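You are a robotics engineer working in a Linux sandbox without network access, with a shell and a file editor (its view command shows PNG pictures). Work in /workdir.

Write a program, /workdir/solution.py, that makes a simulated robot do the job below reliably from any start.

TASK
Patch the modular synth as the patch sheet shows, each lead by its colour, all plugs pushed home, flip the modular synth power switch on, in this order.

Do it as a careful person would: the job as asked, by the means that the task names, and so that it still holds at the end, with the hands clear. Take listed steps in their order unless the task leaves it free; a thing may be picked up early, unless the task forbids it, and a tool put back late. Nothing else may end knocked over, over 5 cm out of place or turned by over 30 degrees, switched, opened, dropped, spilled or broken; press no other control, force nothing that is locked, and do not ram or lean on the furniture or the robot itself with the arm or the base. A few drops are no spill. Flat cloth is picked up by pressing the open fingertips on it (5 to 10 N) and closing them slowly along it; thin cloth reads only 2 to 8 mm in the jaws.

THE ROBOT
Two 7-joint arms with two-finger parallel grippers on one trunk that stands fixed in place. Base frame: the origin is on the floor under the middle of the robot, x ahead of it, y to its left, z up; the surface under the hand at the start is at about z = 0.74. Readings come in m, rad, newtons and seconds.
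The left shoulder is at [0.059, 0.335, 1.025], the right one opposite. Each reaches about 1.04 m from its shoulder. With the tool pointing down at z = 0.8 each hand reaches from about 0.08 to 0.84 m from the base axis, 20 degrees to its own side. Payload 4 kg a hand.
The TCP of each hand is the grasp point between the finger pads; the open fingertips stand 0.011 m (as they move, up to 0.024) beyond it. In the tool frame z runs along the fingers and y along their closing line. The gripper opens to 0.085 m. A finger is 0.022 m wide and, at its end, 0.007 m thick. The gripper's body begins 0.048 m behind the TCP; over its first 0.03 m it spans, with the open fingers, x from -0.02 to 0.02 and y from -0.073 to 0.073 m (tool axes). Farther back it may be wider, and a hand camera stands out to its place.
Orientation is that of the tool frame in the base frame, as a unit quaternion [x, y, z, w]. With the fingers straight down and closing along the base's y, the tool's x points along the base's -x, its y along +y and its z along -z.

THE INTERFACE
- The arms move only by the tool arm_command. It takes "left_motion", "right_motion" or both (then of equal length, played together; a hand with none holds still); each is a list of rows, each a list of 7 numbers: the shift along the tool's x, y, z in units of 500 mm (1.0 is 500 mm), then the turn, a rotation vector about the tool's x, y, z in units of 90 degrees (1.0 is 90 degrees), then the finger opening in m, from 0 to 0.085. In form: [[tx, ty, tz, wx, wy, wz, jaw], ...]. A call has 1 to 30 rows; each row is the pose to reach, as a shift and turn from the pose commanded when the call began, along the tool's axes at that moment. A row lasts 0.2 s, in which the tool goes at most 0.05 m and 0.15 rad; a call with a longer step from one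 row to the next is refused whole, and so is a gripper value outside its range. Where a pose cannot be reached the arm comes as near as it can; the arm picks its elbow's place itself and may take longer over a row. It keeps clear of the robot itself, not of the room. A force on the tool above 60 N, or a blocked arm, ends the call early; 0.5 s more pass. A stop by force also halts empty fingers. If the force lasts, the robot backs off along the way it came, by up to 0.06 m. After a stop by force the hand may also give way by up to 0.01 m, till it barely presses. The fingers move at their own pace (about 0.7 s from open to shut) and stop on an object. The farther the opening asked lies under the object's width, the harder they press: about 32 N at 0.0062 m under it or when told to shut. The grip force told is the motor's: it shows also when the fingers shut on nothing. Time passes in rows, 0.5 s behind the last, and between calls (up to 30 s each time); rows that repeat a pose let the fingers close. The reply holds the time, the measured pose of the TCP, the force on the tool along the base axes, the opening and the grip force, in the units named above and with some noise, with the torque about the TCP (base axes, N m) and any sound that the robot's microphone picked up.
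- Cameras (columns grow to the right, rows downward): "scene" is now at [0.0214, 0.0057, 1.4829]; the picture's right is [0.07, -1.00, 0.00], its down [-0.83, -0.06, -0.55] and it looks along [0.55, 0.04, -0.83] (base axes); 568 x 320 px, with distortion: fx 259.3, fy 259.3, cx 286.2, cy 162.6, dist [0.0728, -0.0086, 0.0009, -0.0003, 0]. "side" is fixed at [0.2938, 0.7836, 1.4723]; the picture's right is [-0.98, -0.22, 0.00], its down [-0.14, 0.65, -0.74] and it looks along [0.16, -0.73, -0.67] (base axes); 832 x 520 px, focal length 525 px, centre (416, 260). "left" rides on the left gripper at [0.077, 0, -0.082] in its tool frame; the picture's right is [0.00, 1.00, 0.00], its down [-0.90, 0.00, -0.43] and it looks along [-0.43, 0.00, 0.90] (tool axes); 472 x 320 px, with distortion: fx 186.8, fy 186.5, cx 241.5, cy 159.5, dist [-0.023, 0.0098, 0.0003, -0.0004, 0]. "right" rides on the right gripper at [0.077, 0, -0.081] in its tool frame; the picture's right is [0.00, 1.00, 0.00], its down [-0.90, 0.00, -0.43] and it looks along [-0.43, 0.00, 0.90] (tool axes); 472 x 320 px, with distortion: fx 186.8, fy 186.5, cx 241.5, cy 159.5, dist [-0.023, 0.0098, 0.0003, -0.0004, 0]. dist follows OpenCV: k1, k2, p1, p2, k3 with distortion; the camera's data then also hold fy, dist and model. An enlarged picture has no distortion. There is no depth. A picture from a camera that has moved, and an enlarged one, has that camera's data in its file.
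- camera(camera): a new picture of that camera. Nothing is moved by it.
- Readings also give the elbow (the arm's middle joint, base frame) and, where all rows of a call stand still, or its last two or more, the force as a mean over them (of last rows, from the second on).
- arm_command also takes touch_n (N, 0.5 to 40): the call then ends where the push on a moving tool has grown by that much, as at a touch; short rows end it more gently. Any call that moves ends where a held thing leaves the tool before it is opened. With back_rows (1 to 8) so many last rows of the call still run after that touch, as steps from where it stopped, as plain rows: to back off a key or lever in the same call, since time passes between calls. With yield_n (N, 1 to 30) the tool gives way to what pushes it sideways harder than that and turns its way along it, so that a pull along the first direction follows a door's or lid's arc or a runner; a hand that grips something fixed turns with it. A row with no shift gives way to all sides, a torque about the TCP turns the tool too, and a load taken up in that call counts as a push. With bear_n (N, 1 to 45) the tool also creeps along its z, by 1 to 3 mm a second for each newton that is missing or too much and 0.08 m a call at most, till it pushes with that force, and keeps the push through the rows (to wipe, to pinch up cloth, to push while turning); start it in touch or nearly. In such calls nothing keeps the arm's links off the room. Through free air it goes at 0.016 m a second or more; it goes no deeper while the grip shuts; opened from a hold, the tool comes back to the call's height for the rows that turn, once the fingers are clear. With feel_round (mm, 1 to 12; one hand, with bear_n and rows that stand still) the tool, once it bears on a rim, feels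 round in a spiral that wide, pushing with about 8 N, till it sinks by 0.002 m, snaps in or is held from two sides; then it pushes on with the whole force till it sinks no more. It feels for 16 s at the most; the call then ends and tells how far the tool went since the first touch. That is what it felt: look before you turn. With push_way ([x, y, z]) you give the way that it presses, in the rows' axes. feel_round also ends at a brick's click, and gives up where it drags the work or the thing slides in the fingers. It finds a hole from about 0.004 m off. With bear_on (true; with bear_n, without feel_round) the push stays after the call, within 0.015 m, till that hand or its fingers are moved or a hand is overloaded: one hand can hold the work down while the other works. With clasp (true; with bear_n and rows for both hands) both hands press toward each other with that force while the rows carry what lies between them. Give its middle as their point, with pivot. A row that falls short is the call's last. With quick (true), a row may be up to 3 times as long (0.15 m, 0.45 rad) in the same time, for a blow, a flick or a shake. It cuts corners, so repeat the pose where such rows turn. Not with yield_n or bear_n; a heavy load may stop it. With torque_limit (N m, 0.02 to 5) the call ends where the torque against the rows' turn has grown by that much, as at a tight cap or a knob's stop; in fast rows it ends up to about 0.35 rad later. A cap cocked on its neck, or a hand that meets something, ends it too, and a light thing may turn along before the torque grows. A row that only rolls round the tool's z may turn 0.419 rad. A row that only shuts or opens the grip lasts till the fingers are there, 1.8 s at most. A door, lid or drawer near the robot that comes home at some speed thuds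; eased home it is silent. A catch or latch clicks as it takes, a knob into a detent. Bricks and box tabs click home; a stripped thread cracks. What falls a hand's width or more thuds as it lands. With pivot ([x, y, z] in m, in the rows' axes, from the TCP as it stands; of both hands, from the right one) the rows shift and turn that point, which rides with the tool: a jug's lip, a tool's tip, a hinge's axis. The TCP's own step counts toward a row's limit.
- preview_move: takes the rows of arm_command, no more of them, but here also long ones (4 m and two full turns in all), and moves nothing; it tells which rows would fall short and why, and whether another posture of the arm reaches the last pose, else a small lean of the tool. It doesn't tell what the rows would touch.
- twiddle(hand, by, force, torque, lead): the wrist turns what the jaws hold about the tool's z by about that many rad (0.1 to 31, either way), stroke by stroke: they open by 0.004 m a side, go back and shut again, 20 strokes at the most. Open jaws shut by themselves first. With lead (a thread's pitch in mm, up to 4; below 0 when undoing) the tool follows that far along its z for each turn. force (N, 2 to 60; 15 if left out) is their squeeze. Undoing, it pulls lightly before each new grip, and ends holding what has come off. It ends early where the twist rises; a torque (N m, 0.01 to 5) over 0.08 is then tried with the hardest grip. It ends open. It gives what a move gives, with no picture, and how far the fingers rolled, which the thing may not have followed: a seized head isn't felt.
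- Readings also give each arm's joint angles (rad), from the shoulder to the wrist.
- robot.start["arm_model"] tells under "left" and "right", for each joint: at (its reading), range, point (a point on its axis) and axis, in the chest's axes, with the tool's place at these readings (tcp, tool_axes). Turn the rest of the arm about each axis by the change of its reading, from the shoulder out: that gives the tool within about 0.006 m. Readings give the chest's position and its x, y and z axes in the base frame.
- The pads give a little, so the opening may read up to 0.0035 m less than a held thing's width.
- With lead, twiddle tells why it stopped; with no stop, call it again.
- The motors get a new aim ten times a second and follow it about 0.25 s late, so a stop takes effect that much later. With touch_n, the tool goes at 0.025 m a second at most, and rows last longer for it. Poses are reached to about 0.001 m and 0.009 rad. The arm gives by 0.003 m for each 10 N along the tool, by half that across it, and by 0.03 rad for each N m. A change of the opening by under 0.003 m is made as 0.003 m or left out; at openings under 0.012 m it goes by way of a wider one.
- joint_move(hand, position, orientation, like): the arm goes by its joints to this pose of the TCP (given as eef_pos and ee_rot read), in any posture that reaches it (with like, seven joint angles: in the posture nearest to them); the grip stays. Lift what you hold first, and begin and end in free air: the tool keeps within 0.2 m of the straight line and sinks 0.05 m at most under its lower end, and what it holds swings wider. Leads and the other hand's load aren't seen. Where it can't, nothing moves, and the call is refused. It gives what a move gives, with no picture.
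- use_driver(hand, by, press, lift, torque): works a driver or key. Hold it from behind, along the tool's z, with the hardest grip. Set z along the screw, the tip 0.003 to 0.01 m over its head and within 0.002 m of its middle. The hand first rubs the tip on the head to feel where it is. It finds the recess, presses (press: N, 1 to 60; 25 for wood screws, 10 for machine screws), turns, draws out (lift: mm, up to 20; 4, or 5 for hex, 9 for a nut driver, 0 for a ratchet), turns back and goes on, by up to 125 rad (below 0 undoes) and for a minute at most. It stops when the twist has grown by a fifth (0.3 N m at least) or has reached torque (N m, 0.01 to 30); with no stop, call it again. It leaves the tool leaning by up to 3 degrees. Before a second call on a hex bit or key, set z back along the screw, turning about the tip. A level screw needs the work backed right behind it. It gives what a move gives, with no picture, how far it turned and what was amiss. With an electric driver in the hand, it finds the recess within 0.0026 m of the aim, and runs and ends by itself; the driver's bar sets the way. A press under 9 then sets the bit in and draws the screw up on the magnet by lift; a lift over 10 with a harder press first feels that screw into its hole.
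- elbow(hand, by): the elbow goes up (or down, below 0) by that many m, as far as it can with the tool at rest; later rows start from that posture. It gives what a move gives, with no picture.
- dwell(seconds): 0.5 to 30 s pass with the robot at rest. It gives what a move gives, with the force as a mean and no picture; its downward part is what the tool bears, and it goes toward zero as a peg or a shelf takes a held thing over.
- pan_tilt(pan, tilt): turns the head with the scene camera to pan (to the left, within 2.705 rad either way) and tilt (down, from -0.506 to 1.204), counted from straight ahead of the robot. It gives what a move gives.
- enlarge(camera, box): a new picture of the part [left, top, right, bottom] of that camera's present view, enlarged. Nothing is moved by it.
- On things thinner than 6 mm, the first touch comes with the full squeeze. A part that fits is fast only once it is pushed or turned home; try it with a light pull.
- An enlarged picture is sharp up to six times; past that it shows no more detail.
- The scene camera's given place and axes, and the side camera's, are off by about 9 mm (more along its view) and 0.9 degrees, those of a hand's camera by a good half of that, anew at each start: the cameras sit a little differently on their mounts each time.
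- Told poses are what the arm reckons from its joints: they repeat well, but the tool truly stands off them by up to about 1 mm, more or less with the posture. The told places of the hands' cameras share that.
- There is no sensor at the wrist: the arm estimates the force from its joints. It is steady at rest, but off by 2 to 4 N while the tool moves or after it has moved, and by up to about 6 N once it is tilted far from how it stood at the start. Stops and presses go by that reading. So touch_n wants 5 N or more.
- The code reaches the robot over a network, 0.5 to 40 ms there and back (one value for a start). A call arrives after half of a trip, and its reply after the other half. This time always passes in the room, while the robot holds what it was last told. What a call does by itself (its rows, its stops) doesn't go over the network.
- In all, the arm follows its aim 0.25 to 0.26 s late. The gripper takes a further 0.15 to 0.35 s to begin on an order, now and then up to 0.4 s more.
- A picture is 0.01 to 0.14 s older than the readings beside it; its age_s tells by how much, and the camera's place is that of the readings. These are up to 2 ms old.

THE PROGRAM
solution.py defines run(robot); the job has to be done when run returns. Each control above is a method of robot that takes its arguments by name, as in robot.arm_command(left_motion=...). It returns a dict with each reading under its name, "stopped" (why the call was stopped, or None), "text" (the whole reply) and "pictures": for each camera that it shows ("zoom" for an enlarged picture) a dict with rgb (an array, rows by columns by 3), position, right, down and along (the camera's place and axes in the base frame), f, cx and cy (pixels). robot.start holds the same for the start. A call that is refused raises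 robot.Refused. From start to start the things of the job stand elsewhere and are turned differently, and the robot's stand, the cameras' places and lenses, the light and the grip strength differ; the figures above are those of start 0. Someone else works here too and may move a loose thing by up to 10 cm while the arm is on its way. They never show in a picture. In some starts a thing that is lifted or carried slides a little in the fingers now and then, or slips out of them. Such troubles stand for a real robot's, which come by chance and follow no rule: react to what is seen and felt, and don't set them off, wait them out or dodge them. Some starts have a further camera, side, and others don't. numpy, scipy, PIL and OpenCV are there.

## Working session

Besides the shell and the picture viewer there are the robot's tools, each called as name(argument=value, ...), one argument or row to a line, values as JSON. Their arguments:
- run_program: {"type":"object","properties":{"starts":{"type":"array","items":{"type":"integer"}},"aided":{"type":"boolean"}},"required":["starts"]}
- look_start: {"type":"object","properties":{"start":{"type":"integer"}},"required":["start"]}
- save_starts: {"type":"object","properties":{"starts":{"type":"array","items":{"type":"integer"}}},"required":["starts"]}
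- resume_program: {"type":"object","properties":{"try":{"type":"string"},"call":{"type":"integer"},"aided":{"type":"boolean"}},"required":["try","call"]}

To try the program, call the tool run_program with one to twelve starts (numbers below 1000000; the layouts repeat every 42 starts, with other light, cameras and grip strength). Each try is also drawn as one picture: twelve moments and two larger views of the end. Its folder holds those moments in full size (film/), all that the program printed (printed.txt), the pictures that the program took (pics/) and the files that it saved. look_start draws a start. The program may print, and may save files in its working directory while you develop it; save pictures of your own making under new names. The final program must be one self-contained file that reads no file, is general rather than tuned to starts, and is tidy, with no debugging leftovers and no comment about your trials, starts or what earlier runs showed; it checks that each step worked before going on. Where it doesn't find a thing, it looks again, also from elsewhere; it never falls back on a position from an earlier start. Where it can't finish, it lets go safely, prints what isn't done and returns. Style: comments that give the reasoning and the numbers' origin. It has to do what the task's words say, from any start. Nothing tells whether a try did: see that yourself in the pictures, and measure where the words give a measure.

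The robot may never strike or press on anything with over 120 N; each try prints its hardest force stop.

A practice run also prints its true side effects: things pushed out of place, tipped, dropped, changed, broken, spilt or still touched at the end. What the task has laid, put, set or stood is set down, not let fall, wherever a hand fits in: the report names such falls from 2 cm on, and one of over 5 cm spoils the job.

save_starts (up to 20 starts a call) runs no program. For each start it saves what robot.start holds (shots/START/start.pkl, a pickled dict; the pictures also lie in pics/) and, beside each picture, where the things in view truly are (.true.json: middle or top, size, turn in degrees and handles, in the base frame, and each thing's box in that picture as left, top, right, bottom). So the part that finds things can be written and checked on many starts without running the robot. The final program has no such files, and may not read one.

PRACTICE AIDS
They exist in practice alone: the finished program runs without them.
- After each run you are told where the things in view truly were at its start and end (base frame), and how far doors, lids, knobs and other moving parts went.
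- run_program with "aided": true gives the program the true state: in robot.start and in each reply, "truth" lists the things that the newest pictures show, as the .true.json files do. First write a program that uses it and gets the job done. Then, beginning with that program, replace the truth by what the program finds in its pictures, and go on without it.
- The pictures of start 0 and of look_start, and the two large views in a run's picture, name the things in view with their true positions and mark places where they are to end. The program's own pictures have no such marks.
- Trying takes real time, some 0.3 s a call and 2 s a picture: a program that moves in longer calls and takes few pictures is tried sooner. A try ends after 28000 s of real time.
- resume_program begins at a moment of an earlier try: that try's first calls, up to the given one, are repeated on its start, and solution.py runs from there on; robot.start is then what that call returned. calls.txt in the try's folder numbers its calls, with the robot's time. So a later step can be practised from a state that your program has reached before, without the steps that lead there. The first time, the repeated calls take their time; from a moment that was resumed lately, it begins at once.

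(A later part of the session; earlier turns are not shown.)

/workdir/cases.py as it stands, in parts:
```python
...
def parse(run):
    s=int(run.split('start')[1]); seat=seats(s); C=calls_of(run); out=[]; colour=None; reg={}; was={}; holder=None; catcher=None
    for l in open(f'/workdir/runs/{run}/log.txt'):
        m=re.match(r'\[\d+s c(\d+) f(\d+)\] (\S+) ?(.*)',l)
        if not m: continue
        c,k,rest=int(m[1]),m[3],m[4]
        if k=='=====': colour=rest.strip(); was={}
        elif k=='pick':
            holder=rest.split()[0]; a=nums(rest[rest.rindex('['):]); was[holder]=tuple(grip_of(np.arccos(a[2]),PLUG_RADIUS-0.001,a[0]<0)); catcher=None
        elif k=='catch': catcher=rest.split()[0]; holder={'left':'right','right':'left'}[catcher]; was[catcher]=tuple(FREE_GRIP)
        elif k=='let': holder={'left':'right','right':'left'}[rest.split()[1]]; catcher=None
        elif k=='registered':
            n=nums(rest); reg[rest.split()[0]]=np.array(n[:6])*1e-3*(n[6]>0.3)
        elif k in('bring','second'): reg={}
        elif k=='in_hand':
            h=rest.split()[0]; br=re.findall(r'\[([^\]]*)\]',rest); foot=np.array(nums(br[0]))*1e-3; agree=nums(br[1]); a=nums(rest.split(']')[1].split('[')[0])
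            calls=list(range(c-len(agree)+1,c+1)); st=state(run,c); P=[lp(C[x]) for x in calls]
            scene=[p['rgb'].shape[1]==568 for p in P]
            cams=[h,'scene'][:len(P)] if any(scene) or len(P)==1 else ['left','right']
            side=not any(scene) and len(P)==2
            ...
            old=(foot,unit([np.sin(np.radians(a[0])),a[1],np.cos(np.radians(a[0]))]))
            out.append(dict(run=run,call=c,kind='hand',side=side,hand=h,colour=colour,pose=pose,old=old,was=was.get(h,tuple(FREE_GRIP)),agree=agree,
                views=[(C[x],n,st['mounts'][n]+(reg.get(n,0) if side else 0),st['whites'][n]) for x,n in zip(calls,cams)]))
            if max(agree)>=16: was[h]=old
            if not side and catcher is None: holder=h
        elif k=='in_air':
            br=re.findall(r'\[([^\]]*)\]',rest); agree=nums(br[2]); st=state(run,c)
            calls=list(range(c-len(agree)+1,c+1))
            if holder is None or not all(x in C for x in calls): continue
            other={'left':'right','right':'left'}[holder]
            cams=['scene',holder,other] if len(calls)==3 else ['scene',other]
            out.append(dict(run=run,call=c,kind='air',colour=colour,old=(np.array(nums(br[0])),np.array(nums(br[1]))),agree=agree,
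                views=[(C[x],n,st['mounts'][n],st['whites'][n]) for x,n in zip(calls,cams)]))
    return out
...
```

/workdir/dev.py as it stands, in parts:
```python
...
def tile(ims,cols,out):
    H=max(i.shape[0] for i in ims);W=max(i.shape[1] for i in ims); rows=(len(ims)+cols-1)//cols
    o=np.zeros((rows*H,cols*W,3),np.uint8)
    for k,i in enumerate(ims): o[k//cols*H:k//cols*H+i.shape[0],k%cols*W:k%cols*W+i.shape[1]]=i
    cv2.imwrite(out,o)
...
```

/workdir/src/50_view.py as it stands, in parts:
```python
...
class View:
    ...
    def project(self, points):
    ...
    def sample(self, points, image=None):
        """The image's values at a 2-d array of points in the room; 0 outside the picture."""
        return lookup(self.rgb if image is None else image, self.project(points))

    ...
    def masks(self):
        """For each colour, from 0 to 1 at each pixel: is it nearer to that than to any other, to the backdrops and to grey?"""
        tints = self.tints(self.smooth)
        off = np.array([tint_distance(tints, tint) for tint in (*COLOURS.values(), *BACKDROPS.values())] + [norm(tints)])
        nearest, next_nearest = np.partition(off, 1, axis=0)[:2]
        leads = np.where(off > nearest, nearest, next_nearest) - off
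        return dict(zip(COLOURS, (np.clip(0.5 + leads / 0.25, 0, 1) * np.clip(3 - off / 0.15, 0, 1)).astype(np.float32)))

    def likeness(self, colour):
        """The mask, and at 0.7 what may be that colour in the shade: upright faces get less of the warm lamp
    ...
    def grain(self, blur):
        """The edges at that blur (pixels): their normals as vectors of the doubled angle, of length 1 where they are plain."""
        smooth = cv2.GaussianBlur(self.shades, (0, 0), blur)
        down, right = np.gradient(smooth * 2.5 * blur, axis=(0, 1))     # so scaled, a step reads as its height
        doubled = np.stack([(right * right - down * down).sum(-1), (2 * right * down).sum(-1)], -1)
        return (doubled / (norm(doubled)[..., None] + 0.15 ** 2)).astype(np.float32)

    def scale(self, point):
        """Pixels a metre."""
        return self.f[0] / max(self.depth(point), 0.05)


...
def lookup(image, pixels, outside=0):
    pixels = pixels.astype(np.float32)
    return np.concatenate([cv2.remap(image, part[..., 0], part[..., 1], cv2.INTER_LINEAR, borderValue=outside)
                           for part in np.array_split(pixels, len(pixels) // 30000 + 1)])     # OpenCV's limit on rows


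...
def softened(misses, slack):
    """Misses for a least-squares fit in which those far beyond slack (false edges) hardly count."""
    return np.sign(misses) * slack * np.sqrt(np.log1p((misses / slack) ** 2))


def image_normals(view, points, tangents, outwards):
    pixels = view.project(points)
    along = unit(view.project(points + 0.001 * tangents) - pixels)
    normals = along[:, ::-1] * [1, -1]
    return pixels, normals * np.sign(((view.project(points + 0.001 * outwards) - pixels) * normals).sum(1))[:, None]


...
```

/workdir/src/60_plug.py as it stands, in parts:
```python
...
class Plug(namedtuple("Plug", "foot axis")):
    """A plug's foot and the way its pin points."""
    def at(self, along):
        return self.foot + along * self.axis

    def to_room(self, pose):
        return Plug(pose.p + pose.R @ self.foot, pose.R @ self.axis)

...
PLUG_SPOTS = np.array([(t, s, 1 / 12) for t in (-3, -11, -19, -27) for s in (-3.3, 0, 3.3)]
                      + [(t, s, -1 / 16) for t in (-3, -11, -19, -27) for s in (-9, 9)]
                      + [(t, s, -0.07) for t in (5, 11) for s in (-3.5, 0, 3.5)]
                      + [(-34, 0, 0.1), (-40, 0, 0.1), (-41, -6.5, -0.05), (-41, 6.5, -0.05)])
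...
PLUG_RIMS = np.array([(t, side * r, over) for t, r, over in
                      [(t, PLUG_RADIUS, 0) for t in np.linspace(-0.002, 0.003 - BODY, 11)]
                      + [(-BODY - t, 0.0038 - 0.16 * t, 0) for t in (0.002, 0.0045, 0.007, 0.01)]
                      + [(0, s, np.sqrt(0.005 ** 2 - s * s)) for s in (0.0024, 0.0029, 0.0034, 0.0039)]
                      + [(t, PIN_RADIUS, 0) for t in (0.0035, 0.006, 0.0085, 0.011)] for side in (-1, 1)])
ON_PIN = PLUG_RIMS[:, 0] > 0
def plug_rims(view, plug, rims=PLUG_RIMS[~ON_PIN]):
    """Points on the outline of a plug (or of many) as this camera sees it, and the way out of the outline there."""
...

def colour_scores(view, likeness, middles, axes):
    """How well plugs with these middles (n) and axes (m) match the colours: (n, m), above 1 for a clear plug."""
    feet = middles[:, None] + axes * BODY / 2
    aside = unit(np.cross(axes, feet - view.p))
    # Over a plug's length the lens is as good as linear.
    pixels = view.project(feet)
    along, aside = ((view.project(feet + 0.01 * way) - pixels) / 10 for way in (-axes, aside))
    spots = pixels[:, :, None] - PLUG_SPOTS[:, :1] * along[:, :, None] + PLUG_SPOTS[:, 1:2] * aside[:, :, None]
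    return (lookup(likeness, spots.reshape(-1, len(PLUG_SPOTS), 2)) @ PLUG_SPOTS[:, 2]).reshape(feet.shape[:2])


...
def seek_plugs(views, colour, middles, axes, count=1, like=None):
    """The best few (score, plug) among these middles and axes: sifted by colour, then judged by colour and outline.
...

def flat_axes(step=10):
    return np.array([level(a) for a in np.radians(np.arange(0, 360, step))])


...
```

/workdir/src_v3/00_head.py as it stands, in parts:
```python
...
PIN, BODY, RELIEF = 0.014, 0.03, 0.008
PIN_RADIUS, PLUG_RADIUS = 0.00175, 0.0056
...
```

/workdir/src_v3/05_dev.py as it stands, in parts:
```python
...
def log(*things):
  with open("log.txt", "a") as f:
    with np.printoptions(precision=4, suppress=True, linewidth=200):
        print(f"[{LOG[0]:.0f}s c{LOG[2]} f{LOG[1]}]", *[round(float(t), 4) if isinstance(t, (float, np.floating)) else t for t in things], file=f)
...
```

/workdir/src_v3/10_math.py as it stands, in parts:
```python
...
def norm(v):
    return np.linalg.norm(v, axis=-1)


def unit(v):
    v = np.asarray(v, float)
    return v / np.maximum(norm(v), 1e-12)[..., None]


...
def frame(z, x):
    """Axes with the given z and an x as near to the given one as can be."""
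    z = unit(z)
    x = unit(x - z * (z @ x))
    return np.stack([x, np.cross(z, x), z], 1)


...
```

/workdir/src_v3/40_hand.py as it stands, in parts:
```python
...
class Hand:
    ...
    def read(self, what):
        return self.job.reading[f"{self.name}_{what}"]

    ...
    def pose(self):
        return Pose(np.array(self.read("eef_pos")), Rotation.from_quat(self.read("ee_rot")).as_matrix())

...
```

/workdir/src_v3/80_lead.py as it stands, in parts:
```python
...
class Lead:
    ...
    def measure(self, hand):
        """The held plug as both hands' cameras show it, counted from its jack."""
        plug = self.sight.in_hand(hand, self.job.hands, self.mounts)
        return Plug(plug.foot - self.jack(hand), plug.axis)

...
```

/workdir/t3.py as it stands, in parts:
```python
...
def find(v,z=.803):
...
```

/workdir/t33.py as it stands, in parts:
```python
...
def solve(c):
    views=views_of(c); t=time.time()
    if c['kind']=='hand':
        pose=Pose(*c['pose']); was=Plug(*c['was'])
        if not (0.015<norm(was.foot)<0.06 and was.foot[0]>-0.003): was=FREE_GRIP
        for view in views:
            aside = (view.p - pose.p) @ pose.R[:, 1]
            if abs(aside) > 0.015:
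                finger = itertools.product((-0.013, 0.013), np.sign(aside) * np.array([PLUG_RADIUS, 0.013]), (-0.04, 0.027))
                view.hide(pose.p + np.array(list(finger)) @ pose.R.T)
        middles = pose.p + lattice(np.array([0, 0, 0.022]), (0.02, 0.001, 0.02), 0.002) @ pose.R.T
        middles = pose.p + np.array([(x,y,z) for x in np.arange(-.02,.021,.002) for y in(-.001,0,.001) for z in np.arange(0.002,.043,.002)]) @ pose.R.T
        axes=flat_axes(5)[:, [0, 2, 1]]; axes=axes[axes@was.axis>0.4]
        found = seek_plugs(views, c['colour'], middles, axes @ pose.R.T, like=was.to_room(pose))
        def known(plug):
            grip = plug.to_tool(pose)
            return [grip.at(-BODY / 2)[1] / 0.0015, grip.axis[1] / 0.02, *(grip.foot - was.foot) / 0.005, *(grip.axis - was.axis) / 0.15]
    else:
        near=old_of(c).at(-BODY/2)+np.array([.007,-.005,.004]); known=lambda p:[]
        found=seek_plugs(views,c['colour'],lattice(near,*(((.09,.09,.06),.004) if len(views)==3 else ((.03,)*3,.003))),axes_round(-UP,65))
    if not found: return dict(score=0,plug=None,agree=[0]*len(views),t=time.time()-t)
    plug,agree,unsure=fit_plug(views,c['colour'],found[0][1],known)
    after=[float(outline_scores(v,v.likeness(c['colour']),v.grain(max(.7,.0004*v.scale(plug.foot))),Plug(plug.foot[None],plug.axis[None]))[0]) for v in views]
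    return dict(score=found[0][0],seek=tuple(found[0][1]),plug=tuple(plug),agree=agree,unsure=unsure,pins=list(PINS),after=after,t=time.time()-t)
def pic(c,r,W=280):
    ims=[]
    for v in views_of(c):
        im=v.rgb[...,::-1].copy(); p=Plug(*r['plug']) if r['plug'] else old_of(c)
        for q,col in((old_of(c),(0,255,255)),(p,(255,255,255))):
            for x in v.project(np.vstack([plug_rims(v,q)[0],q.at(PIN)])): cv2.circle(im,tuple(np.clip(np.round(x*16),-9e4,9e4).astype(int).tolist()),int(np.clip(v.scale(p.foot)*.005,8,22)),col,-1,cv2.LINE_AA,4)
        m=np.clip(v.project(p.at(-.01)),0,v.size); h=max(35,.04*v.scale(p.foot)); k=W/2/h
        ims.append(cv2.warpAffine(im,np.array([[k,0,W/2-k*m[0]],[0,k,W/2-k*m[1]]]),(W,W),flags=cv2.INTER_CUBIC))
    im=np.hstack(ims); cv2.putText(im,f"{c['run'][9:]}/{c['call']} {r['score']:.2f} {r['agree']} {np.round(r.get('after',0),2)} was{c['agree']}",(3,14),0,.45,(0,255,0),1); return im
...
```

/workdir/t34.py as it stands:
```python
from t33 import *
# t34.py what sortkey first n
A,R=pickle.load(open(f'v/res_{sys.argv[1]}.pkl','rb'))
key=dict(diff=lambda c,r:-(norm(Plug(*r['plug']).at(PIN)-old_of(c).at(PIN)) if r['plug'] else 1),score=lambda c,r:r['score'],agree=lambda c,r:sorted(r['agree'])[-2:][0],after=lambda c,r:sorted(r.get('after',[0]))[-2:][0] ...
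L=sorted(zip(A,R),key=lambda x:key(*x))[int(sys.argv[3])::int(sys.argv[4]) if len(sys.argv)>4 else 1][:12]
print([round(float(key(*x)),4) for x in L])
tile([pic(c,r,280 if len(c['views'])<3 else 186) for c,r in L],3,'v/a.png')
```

View /workdir/v/a.png

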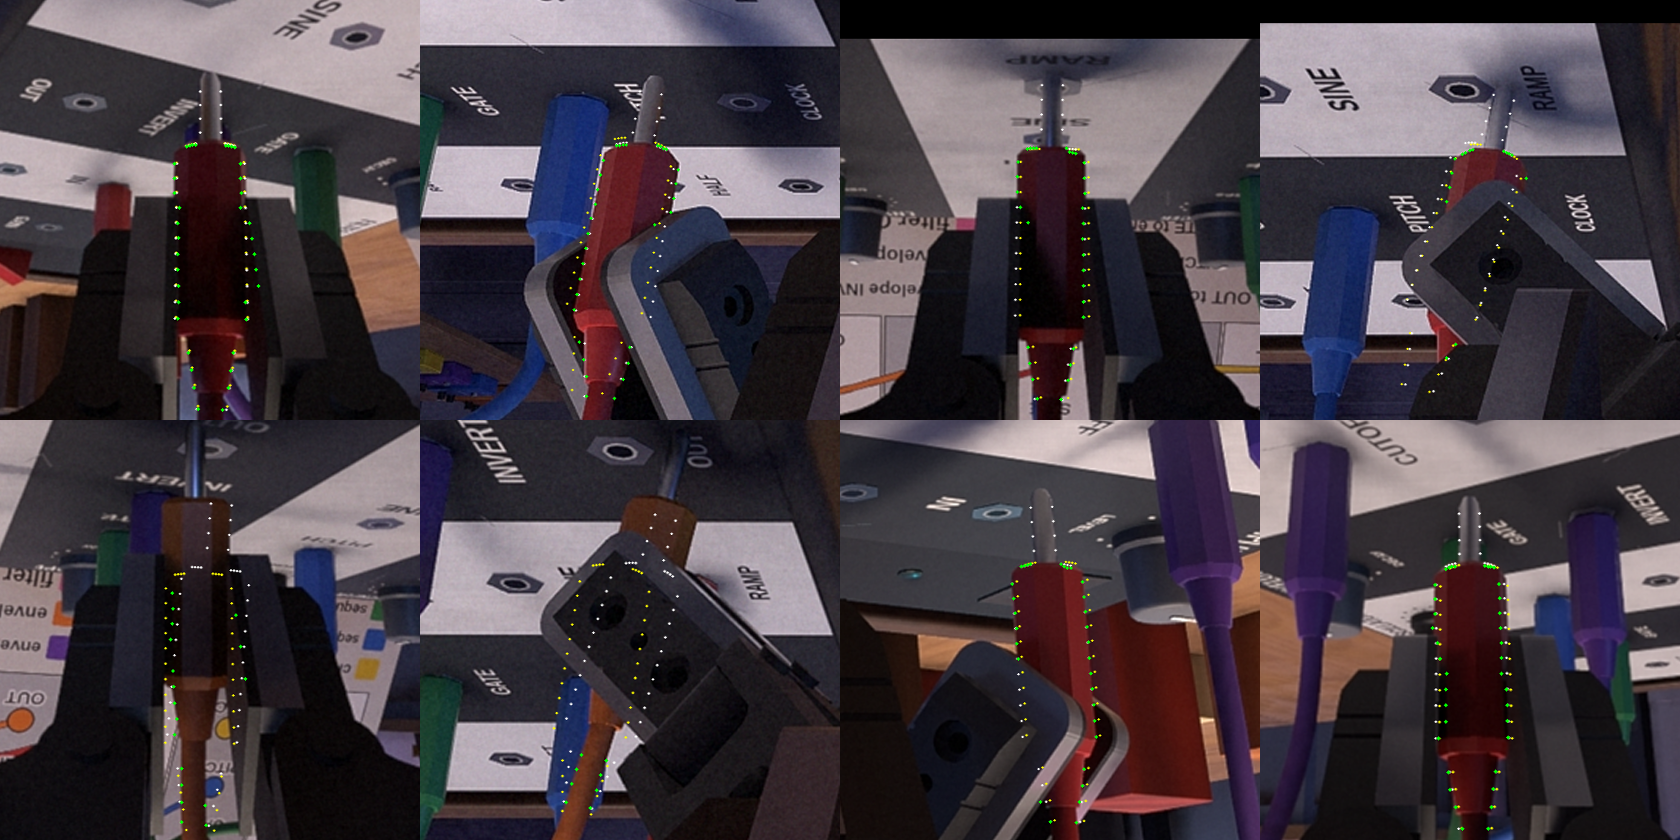

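```bash
cd /workdir; export OMP_NUM_THREADS=1; sed -i 's/for y in(-.001,0,.001)/for y in(-.002,-.001,0,.001,.002)/; s/'"'air':c\['kind'\]=='air'"'/'"'air':c['kind']=='air' and c['old'][0][2]>0.9"'/' t33.py; python t33.py side; python t33.py air; python t34.py air after 0 2
```

```text
298 time 0.6588472935977399 tip diff pct [ 0.738   1.1557  5.8489 16.7833] >2mm 102
score pct [0.2666 0.3801 0.5165 0.6137 0.6771] min agree [ 0.    6.85 13.   21.   26.  ]
256 time 1.235841822810471 tip diff pct [ 0.5709  1.7971 11.2778 77.5085] >2mm 120
score pct [0.136  0.3271 0.5123 0.5855 0.6178] min agree [ 0.   10.75 27.   35.   37.  ]
[0.0, 0.0062, 0.0175, 0.0259, 0.0341, 0.0378, 0.0549, 0.0894, 0.111, 0.1343, 0.1655, 0.1721]
```

View /workdir/v/a.png

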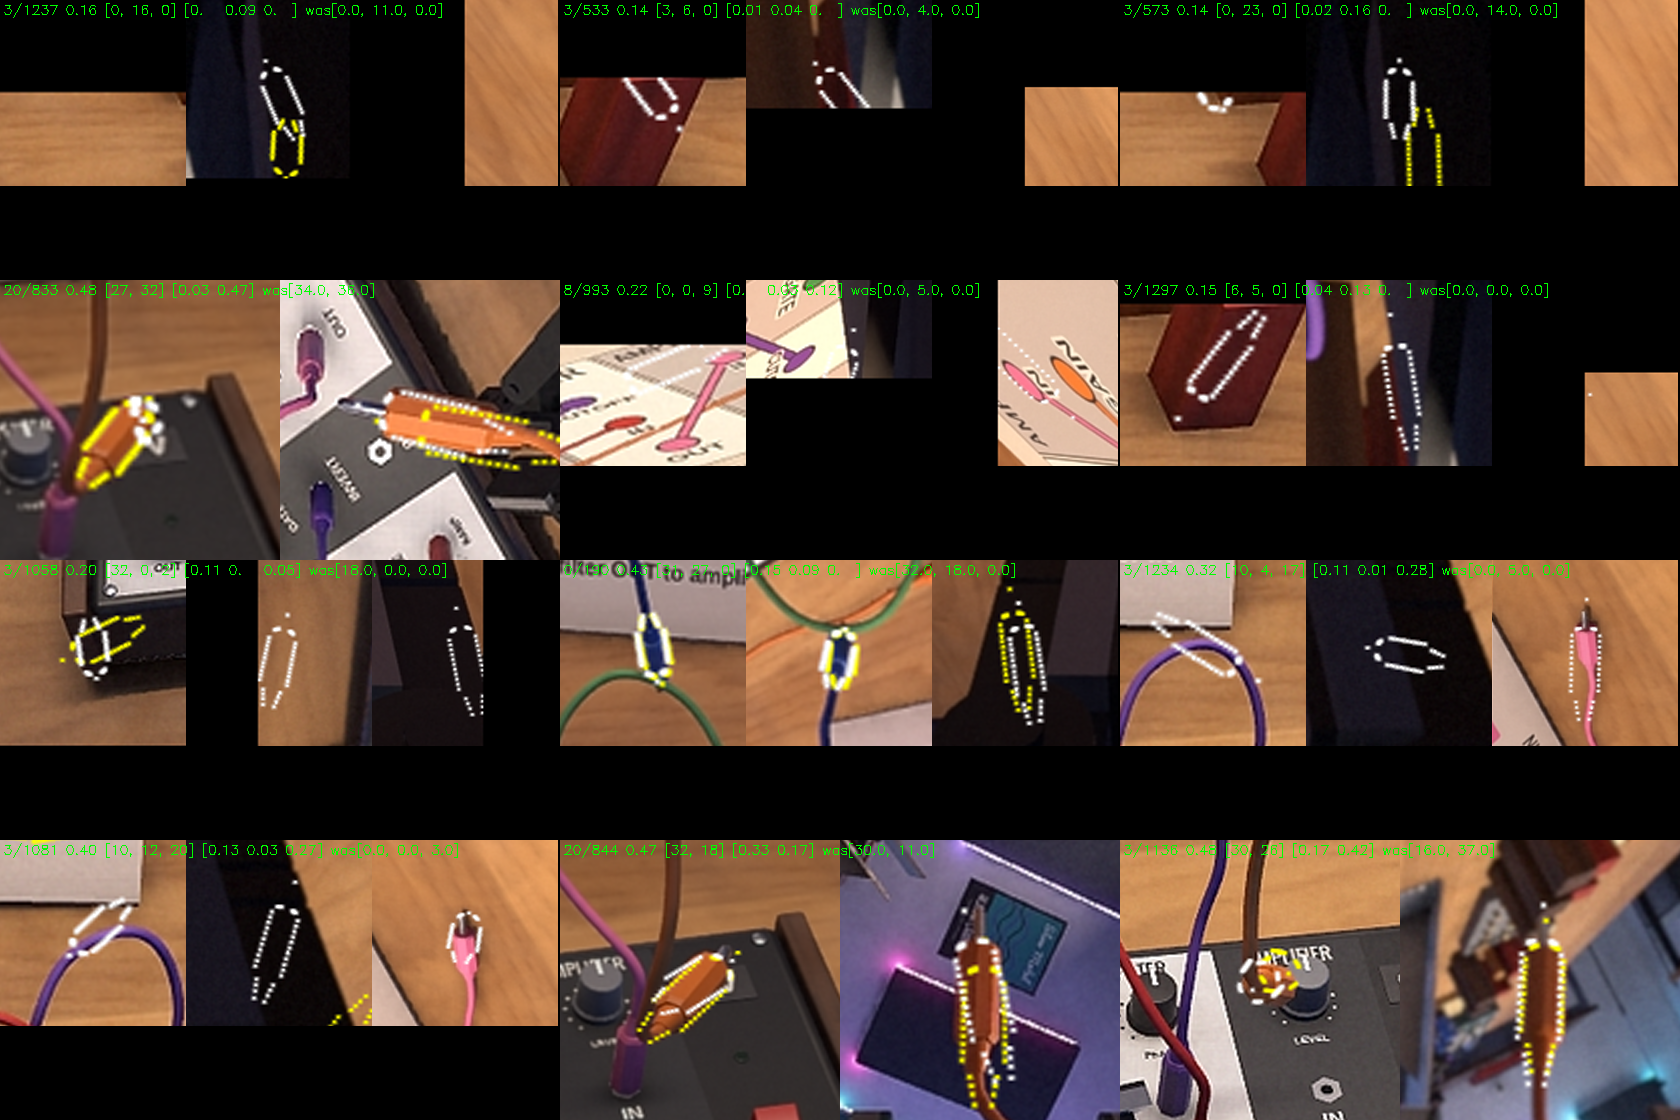

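```bash
cd /workdir; export OMP_NUM_THREADS=1; python - <<'E'
s=open('cases.py').read()
s=s.replace("holder=None; catcher=None\n    for l","holder=None; catcher=None; over=False\n    for l")
s=s.replace("        elif k=='registered':","        elif k in('sheet','loose'): over=k=='sheet'\n        elif k=='registered':")
s=s.replace("if holder is None or not all","if over or holder is None or not all")
open('cases.py','w').write(s)
E
python cases.py; sed -i 's/axes_round(-UP,65)/axes_round(-UP,110)/' t33.py; python t33.py air; python t34.py air score 0 2
```

```text
736 Counter({('hand', True): 298, ('air', None): 232, ('hand', False): 206})
228 time 1.1626199943977489 tip diff pct [ 0.485   1.3559  5.391  14.8726] >2mm 92
score pct [0.3976 0.4425 0.5461 0.5928 0.6249] min agree [14. 23. 31. 35. 38.]
[0.3976, 0.4101, 0.4209, 0.4342, 0.4394, 0.4414, 0.4441, 0.4555, 0.4629, 0.4742, 0.4823, 0.4837]
```

View /workdir/v/a.png

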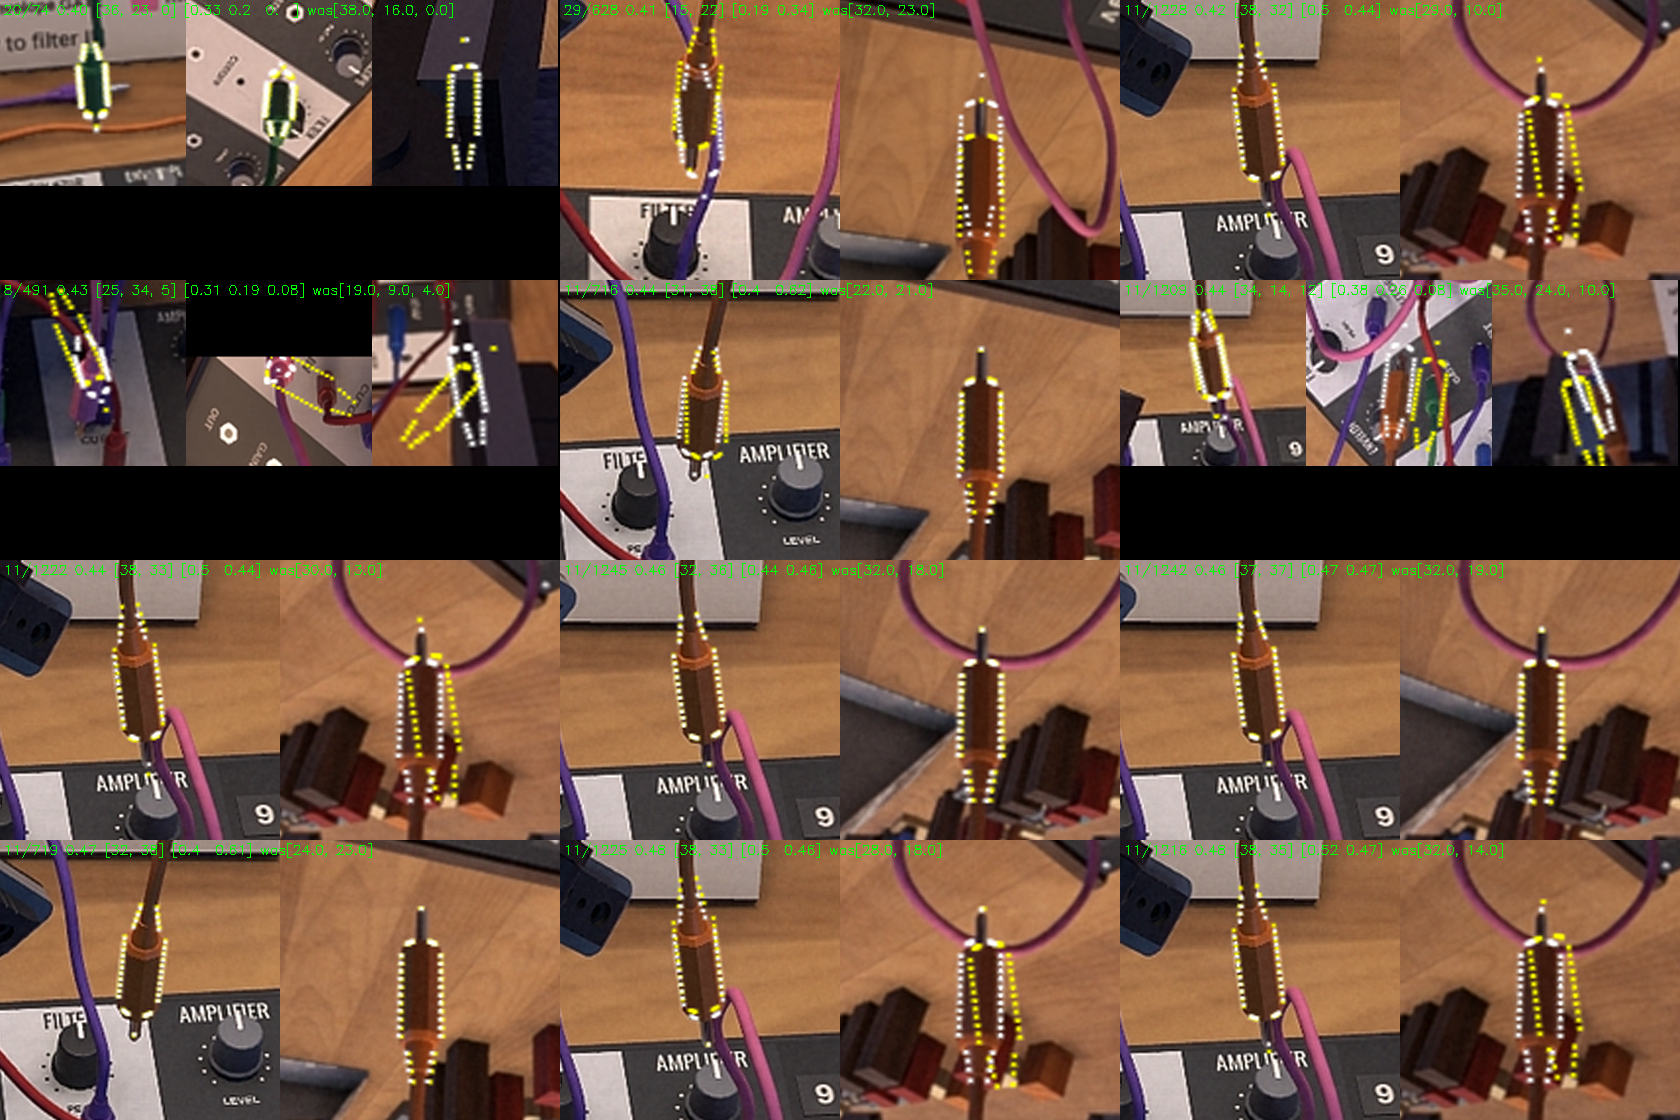

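```bash
cd /workdir; export OMP_NUM_THREADS=1; python t34.py air diff 2 4
```

```text
[-0.0403, -0.0381, -0.0315, -0.0216, -0.0162, -0.0151, -0.0133, -0.012, -0.0112, -0.0102, -0.0081, -0.007]
```

View /workdir/v/a.png

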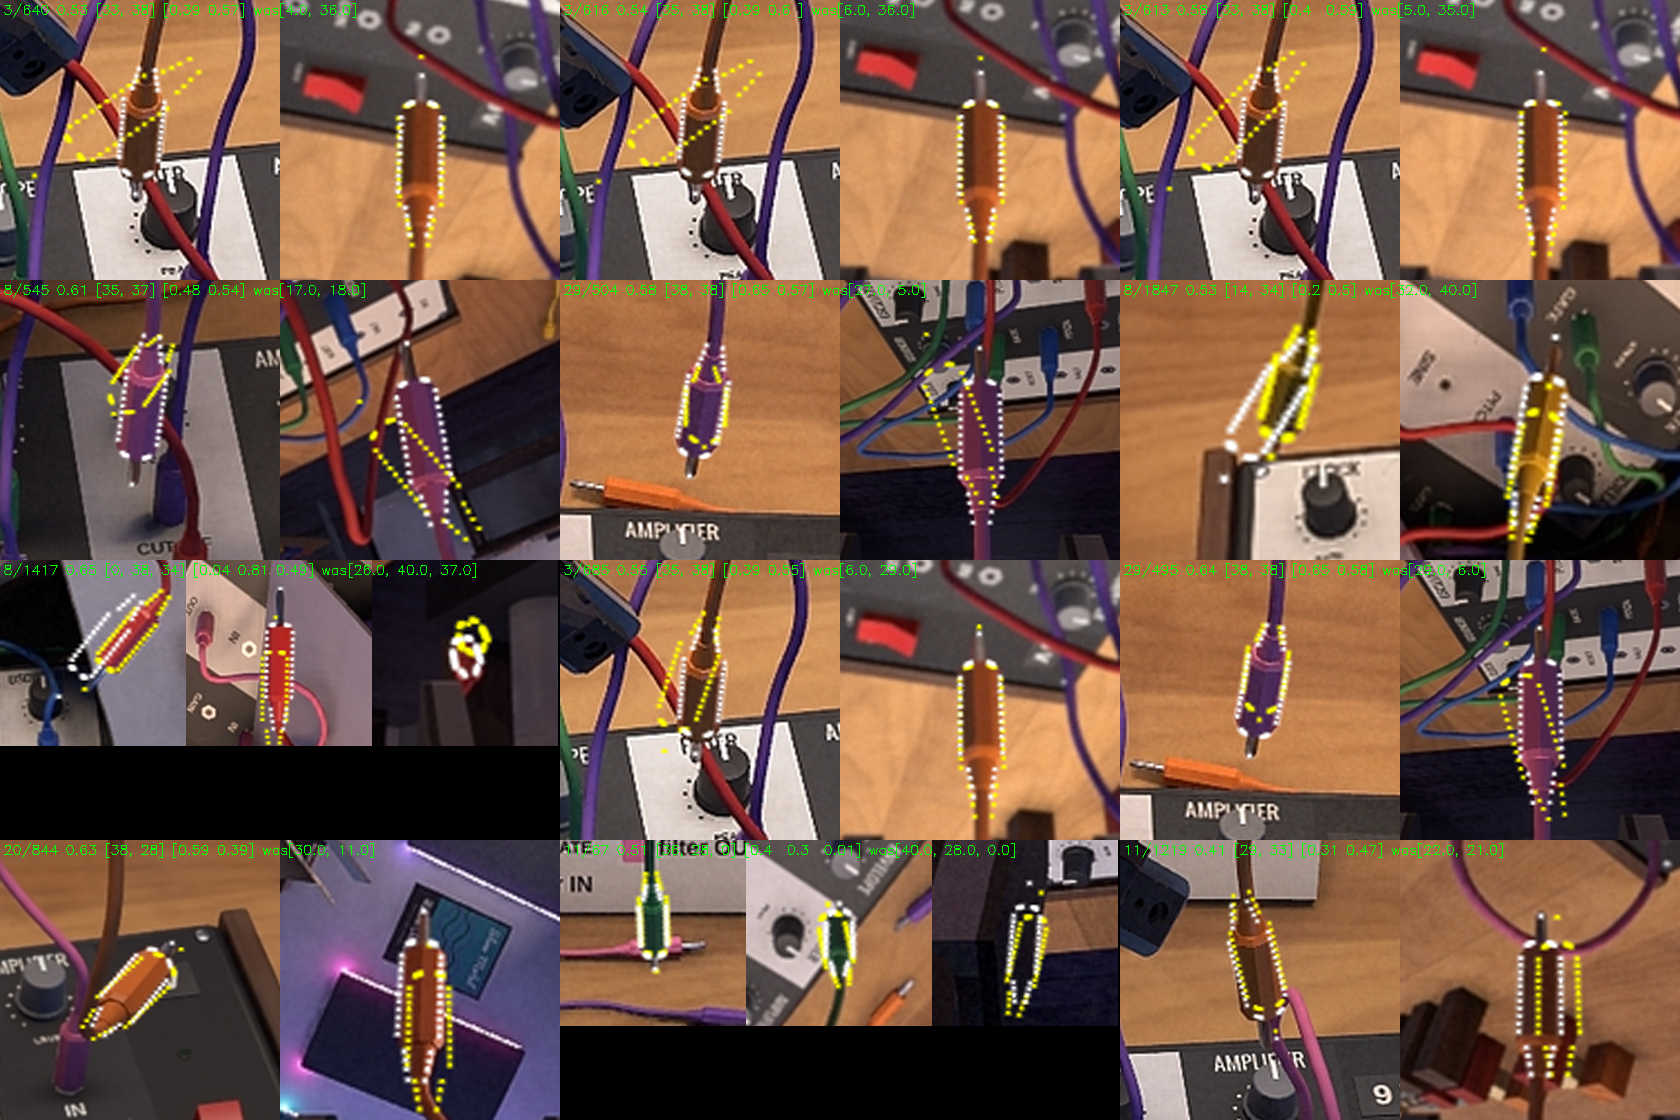

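```bash
cd /workdir; export OMP_NUM_THREADS=1; python - <<'E'
s=open('src/60_plug.py').read()
head=s[:s.index("def colour_scores")]
tail=s[s.index("def flat_axes"):]
body='''class Clues:
    """What one view tells of plugs of one colour near a point. Strict about the colour where other leads' plugs
    could be taken for them; lenient where the place alone rules those out."""

    def __init__(self, view, colour, near, strict):
        self.view, self.scale = view, view.scale(near)
        self.likeness = view.masks[colour] if strict else view.likeness(colour)
        # A facet (4.6 mm) that mirrors a lamp loses its colour: fill such gaps in.
        size = min(int(0.0055 * self.scale), 60) | 1
        self.filled = cv2.morphologyEx(self.likeness, cv2.MORPH_CLOSE, cv2.getStructuringElement(cv2.MORPH_ELLIPSE, (size, size)))
        self.filled[view.hidden > 0] = 0.4
        self.grain = view.grain(max(0.7, 0.0006 * self.scale))

    def hits(self, middles):
        return self.view.sample(middles[:, None], cv2.GaussianBlur(self.filled, (0, 0), 0.002 * self.scale))[:, 0]

    def colour_scores(self, plugs):
        """How well each plug matches the colours: above 1 for a clear one."""
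        view, pixels = self.view, self.view.project(plugs.foot)
        # Over a plug's length the lens is as good as linear.
        along, aside = ((view.project(plugs.foot + 0.01 * way) - pixels)[:, None] / 10
                        for way in (-plugs.axis, unit(np.cross(plugs.axis, plugs.foot - view.p))))
        return lookup(self.filled, pixels[:, None] - PLUG_SPOTS[:, :1] * along + PLUG_SPOTS[:, 1:2] * aside) @ PLUG_SPOTS[:, 2]

    def outline_scores(self, plugs):
        """How much of each plug's outline lies on an edge of the right direction, with the plug's colour inside
        the body and not inside the pin: over 0.4 for a clear one. What is hidden counts a little."""
        points, outwards = plug_rims(self.view, plugs, PLUG_RIMS)
        pixels, inside = self.view.project(points), self.view.project(points - 0.0015 * outwards)
        x, y = np.moveaxis(unit(pixels - inside), -1, 0)
        edge = np.maximum((lookup(self.grain, pixels) * np.stack([x * x - y * y, 2 * x * y], -1)).sum(-1), 0)
        colour, hidden = np.minimum(lookup(self.filled, inside) / 0.7, 1), lookup(self.view.hidden, pixels)
        return ((1 - hidden) * edge * np.where(ON_PIN, 1 - colour, colour) + 0.3 * hidden).mean(-1)

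    def rims(self, plug, reach):
        """The plug's outline as the view shows it, sought within reach (m): pixels, normals, and which are plain.
        Of the edges near a point the one counts that is strong, near, and has the plug's colour inside it."""
        view = self.view
        points, outwards = plug_rims(view, plug)
        pixels, normals = image_normals(view, points, np.cross(outwards, unit(points - view.p)), outwards)
        reach, blur = max(1.5, reach * self.scale), max(0.7, 0.00025 * self.scale)
        offsets = np.arange(-reach - 3 * blur, reach + 3 * blur, 0.25)
        lines = pixels[:, None] + offsets[:, None] * normals[:, None]
        sideways = normals[:, None, ::-1] * [1, -1] * np.where(PLUG_RIMS[~ON_PIN, 2] > 0, 0.0002, 0.0006)[:, None, None] * self.scale
        profile = np.mean([lookup(view.shades, lines + k * sideways) for k in range(-2, 3)], 0)
        step = 10 * blur * norm(ndimage.gaussian_filter1d(profile, 4 * blur, axis=1, order=1, mode="nearest"))
        inside, outside = (lookup(self.likeness, lines + side * 3 * blur * normals[:, None]) for side in (-1, 1))
        peaks = (step >= np.roll(step, 1, 1)) & (step >= np.roll(step, -1, 1)) & (abs(offsets) <= reach)
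        merit = peaks * np.sqrt(step) * (0.15 + inside) * (1.3 - outside) * (1 - 0.4 * (offsets / reach) ** 2)
        best = np.arange(len(pixels)), merit.argmax(1)
        plain = (merit[best] > 0) & (step[best] > 0.07) & (inside[best] > 0.15) & (lookup(view.hidden, lines, 1)[best] == 0)
        return lines[best], normals, plain

    def pin(self, plug):
        """Where the view shows the pin: how far along, and the pixel and normal of its middle line there; None if it is
        not plain. Bare metal may be lighter or darker than its backdrop, so a pair of edges of either sense will do."""
        view = self.view
        aside = unit(np.cross(plug.axis, plug.foot - view.p))
        along, offsets = np.linspace(0.002, PIN - 0.003, 19)[:, None], np.arange(-70, 71) * 0.0001
        strip = np.log(view.sample(plug.at(along[..., None]) + offsets[:, None] * aside, view.rgb.astype(np.float32)) + 15)
        edges = norm(ndimage.gaussian_filter1d(strip, 2.5, axis=1, order=1))
        edges /= edges + 0.02
        trials = np.array(list(itertools.product(np.arange(-8, 9) * 0.0001, np.arange(-40, 41) * 0.0001)))  # at foot, at tip
        lines = trials[:, 0] + (trials[:, 1] - trials[:, 0]) * along / PIN
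        sides = [np.take_along_axis(edges, np.round((lines + r) / 0.0001).astype(int) + 70, 1).mean(0) for r in (-PIN_RADIUS, PIN_RADIUS)]
        score, middle = np.sqrt(sides[0] * sides[1]), lines[-4]
        if score.max() <= 1.12 * score[abs(middle - middle[score.argmax()]) > 0.0012].max():
            return None
        point = plug.at(along[-4]) + middle[score.argmax()] * aside
        return along[-4], *(a[0] for a in image_normals(view, point[None], plug.axis, aside))


def fit_plug(clues, first, known):
    """Fit a plug to its outline in the views; known gives further misses, in units of their tolerance.
    Gives the plug and the number of outline points (of 38) that agree in each view."""
    across = frame(plug_axis := first.axis, np.array([0.3, 0.5, 0.8]))[:, :2]
    # Blur and facets make a plug look up to 0.5 mm slimmer or stouter. So that this is not taken for distance,
    # each view has two unknowns for it: one for the foot's end and one for the cable's.
    rear = np.clip(-PLUG_RIMS[~ON_PIN, 0] / BODY, 0, 1)
    x = np.zeros(5 + 2 * len(clues))
    play = np.where(np.arange(len(x)) < 5, 0.02, 0.0005)

    def unpack(x):
        return Plug(first.foot + x[:3], unit(first.axis + across @ x[3:5] / BODY))

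    def off(clue, points, pixels, normals):
        """In units of what an edge is good for: 0.2 mm and half a pixel."""
        return ((clue.view.project(points) - pixels) * normals).sum(-1) / (0.5 + 0.0002 * clue.scale)

    def rim_misses(x):
        each = []
        for clue, swell, (pixels, normals, plain) in zip(clues, x[5:].reshape(-1, 2), seen):
            points, outwards = plug_rims(clue.view, unpack(x))
            each.append(off(clue, points + np.interp(rear, (0, 1), swell)[:, None] * outwards, pixels, normals)[plain])
        return each

    def misses(x):
        # The pin's line rests on 38 edge points, so it is good for a third of what one of them is.
        pin_misses = np.array([3 * off(clue, unpack(x).at(along), pixel, normal) for clue, along, pixel, normal in pins])
        return np.r_[softened(np.concatenate(rim_misses(x)), slack), softened(pin_misses, 5.0), known(unpack(x)), x / play]

    for reach, slack in ((0.003, 4.0), (0.002, 2.0), (0.0012, 1.0)):
        seen = [clue.rims(unpack(x), reach) for clue in clues]
        pins = [(clue, *pin) for clue in clues if reach < 0.003 and (pin := clue.pin(unpack(x)))]
        x = least_squares(misses, x, x_scale=0.001, max_nfev=12).x
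    return unpack(x), [int((abs(miss) < 2).sum()) for miss in rim_misses(x)]


Find = namedtuple("Find", "score plug agree")


def find_plugs(views, colour, middles, axes, known=lambda plug: [], count=1, like=None, strict=False):
    """The best few Finds round these middles and axes, which are sifted by colour, judged by colour and outline,
    and fitted. Scores are means of the two best views, over 0.5 for a clear plug. Where the pictures leave it open,
    the plug that is most like the given one wins."""
    clues = [Clues(view, colour, middles.mean(0), strict) for view in views]

    def best_two(measure, of):
        return np.sort([measure(clue, of) for clue in clues], axis=0)[-2:].mean(0)

    def apart_from(plugs, plug):
        return np.maximum(norm(plugs.foot - plug.foot), norm(plugs.at(-BODY) - plug.at(-BODY)))

    def judge(plugs):
        scores = 0.3 * best_two(Clues.colour_scores, plugs) + 0.7 * best_two(Clues.outline_scores, plugs)
        return scores - 0.06 * np.tanh(apart_from(plugs, like) / 0.015) if like else scores

    hits = best_two(Clues.hits, middles) if views else np.zeros(0)
    middles = middles[np.argsort(-hits, kind="stable")[:min(200000 // len(axes), (hits > 0.25).sum())]]
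    if not len(middles):
        return []
    plugs = Plug((middles[:, None] + axes * BODY / 2).reshape(-1, 3), np.tile(axes, (len(middles), 1)))
    best = np.argsort(-best_two(Clues.colour_scores, plugs))[:8000]
    plugs = Plug(plugs.foot[best], plugs.axis[best])
    scores, finds = judge(plugs), []
    while len(finds) < count and scores.max() > 0.25:
        # The grid is coarse enough for a near miss to come first, so its rivals are fitted too.
        rivals, first = [], Plug(*(a[scores.argmax()] for a in plugs))
        near = norm(plugs.at(-BODY / 2) - first.at(-BODY / 2)) < 0.025 if count > 1 else True
        left = np.where(near, scores, 0)
        while len(rivals) < 4 and left.max() > scores.max() - 0.08:
            trial = Plug(*(a[left.argmax()] for a in plugs))
            plug, agree = fit_plug(clues, trial, known)
            rivals.append(Find(judge(Plug(plug.foot[None], plug.axis[None]))[0], plug, agree))
            left[np.minimum(apart_from(plugs, trial), apart_from(plugs, plug)) < 0.005] = 0
        finds.append(max(rivals, key=lambda find: find.score))
        scores = np.where(near, 0, scores)
    return finds


'''
body=body.replace("frame(plug_axis := first.axis,","frame(first.axis,")
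open('src/60_plug.py','w').write(head+body+tail)
s=open('t33.py').read()
a=s.index("        found = seek_plugs(views, c['colour'], middles, axes @"); b=s.index("        def known")
s=s[:a]+s[b:]
s=s.replace("/ 0.15]\n","/ 0.15]\n        found = find_plugs(views, c['colour'], middles, axes @ pose.R.T, known, like=was.to_room(pose))\n")
s=s.replace("found=seek_plugs(","found=find_plugs(")
a=s.index("    plug,agree,unsure=fit_plug"); b=s.index("def pic(")
s=s[:a]+'''    score,plug,agree=found[0]
    after=[float(Clues(v,c['colour'],plug.foot,False).outline_scores(Plug(plug.foot[None],plug.axis[None]))[0]) for v in views]
    return dict(score=score,plug=tuple(plug),agree=agree,after=after,t=time.time()-t)
'''+s[b:]
open('t33.py','w').write(s)
E
python t33.py side; python t33.py air; python t34.py side score 0 2
```

```text
298 time 0.8229299039648683 tip diff pct [ 0.71    1.1983  6.39   16.9558] >2mm 101
score pct [0.3116 0.4782 0.5676 0.6591 0.7117] min agree [ 0.  7. 13. 21. 26.]
228 time 1.506798687734102 tip diff pct [ 0.5372  1.4308  4.9164 15.0415] >2mm 97
score pct [0.3735 0.5427 0.6394 0.7312 0.7982] min agree [14. 23. 30. 35. 38.]
[0.3116, 0.3231, 0.3893, 0.4573, 0.4687, 0.4729, 0.4754, 0.4771, 0.4785, 0.4815, 0.483, 0.4954]
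```

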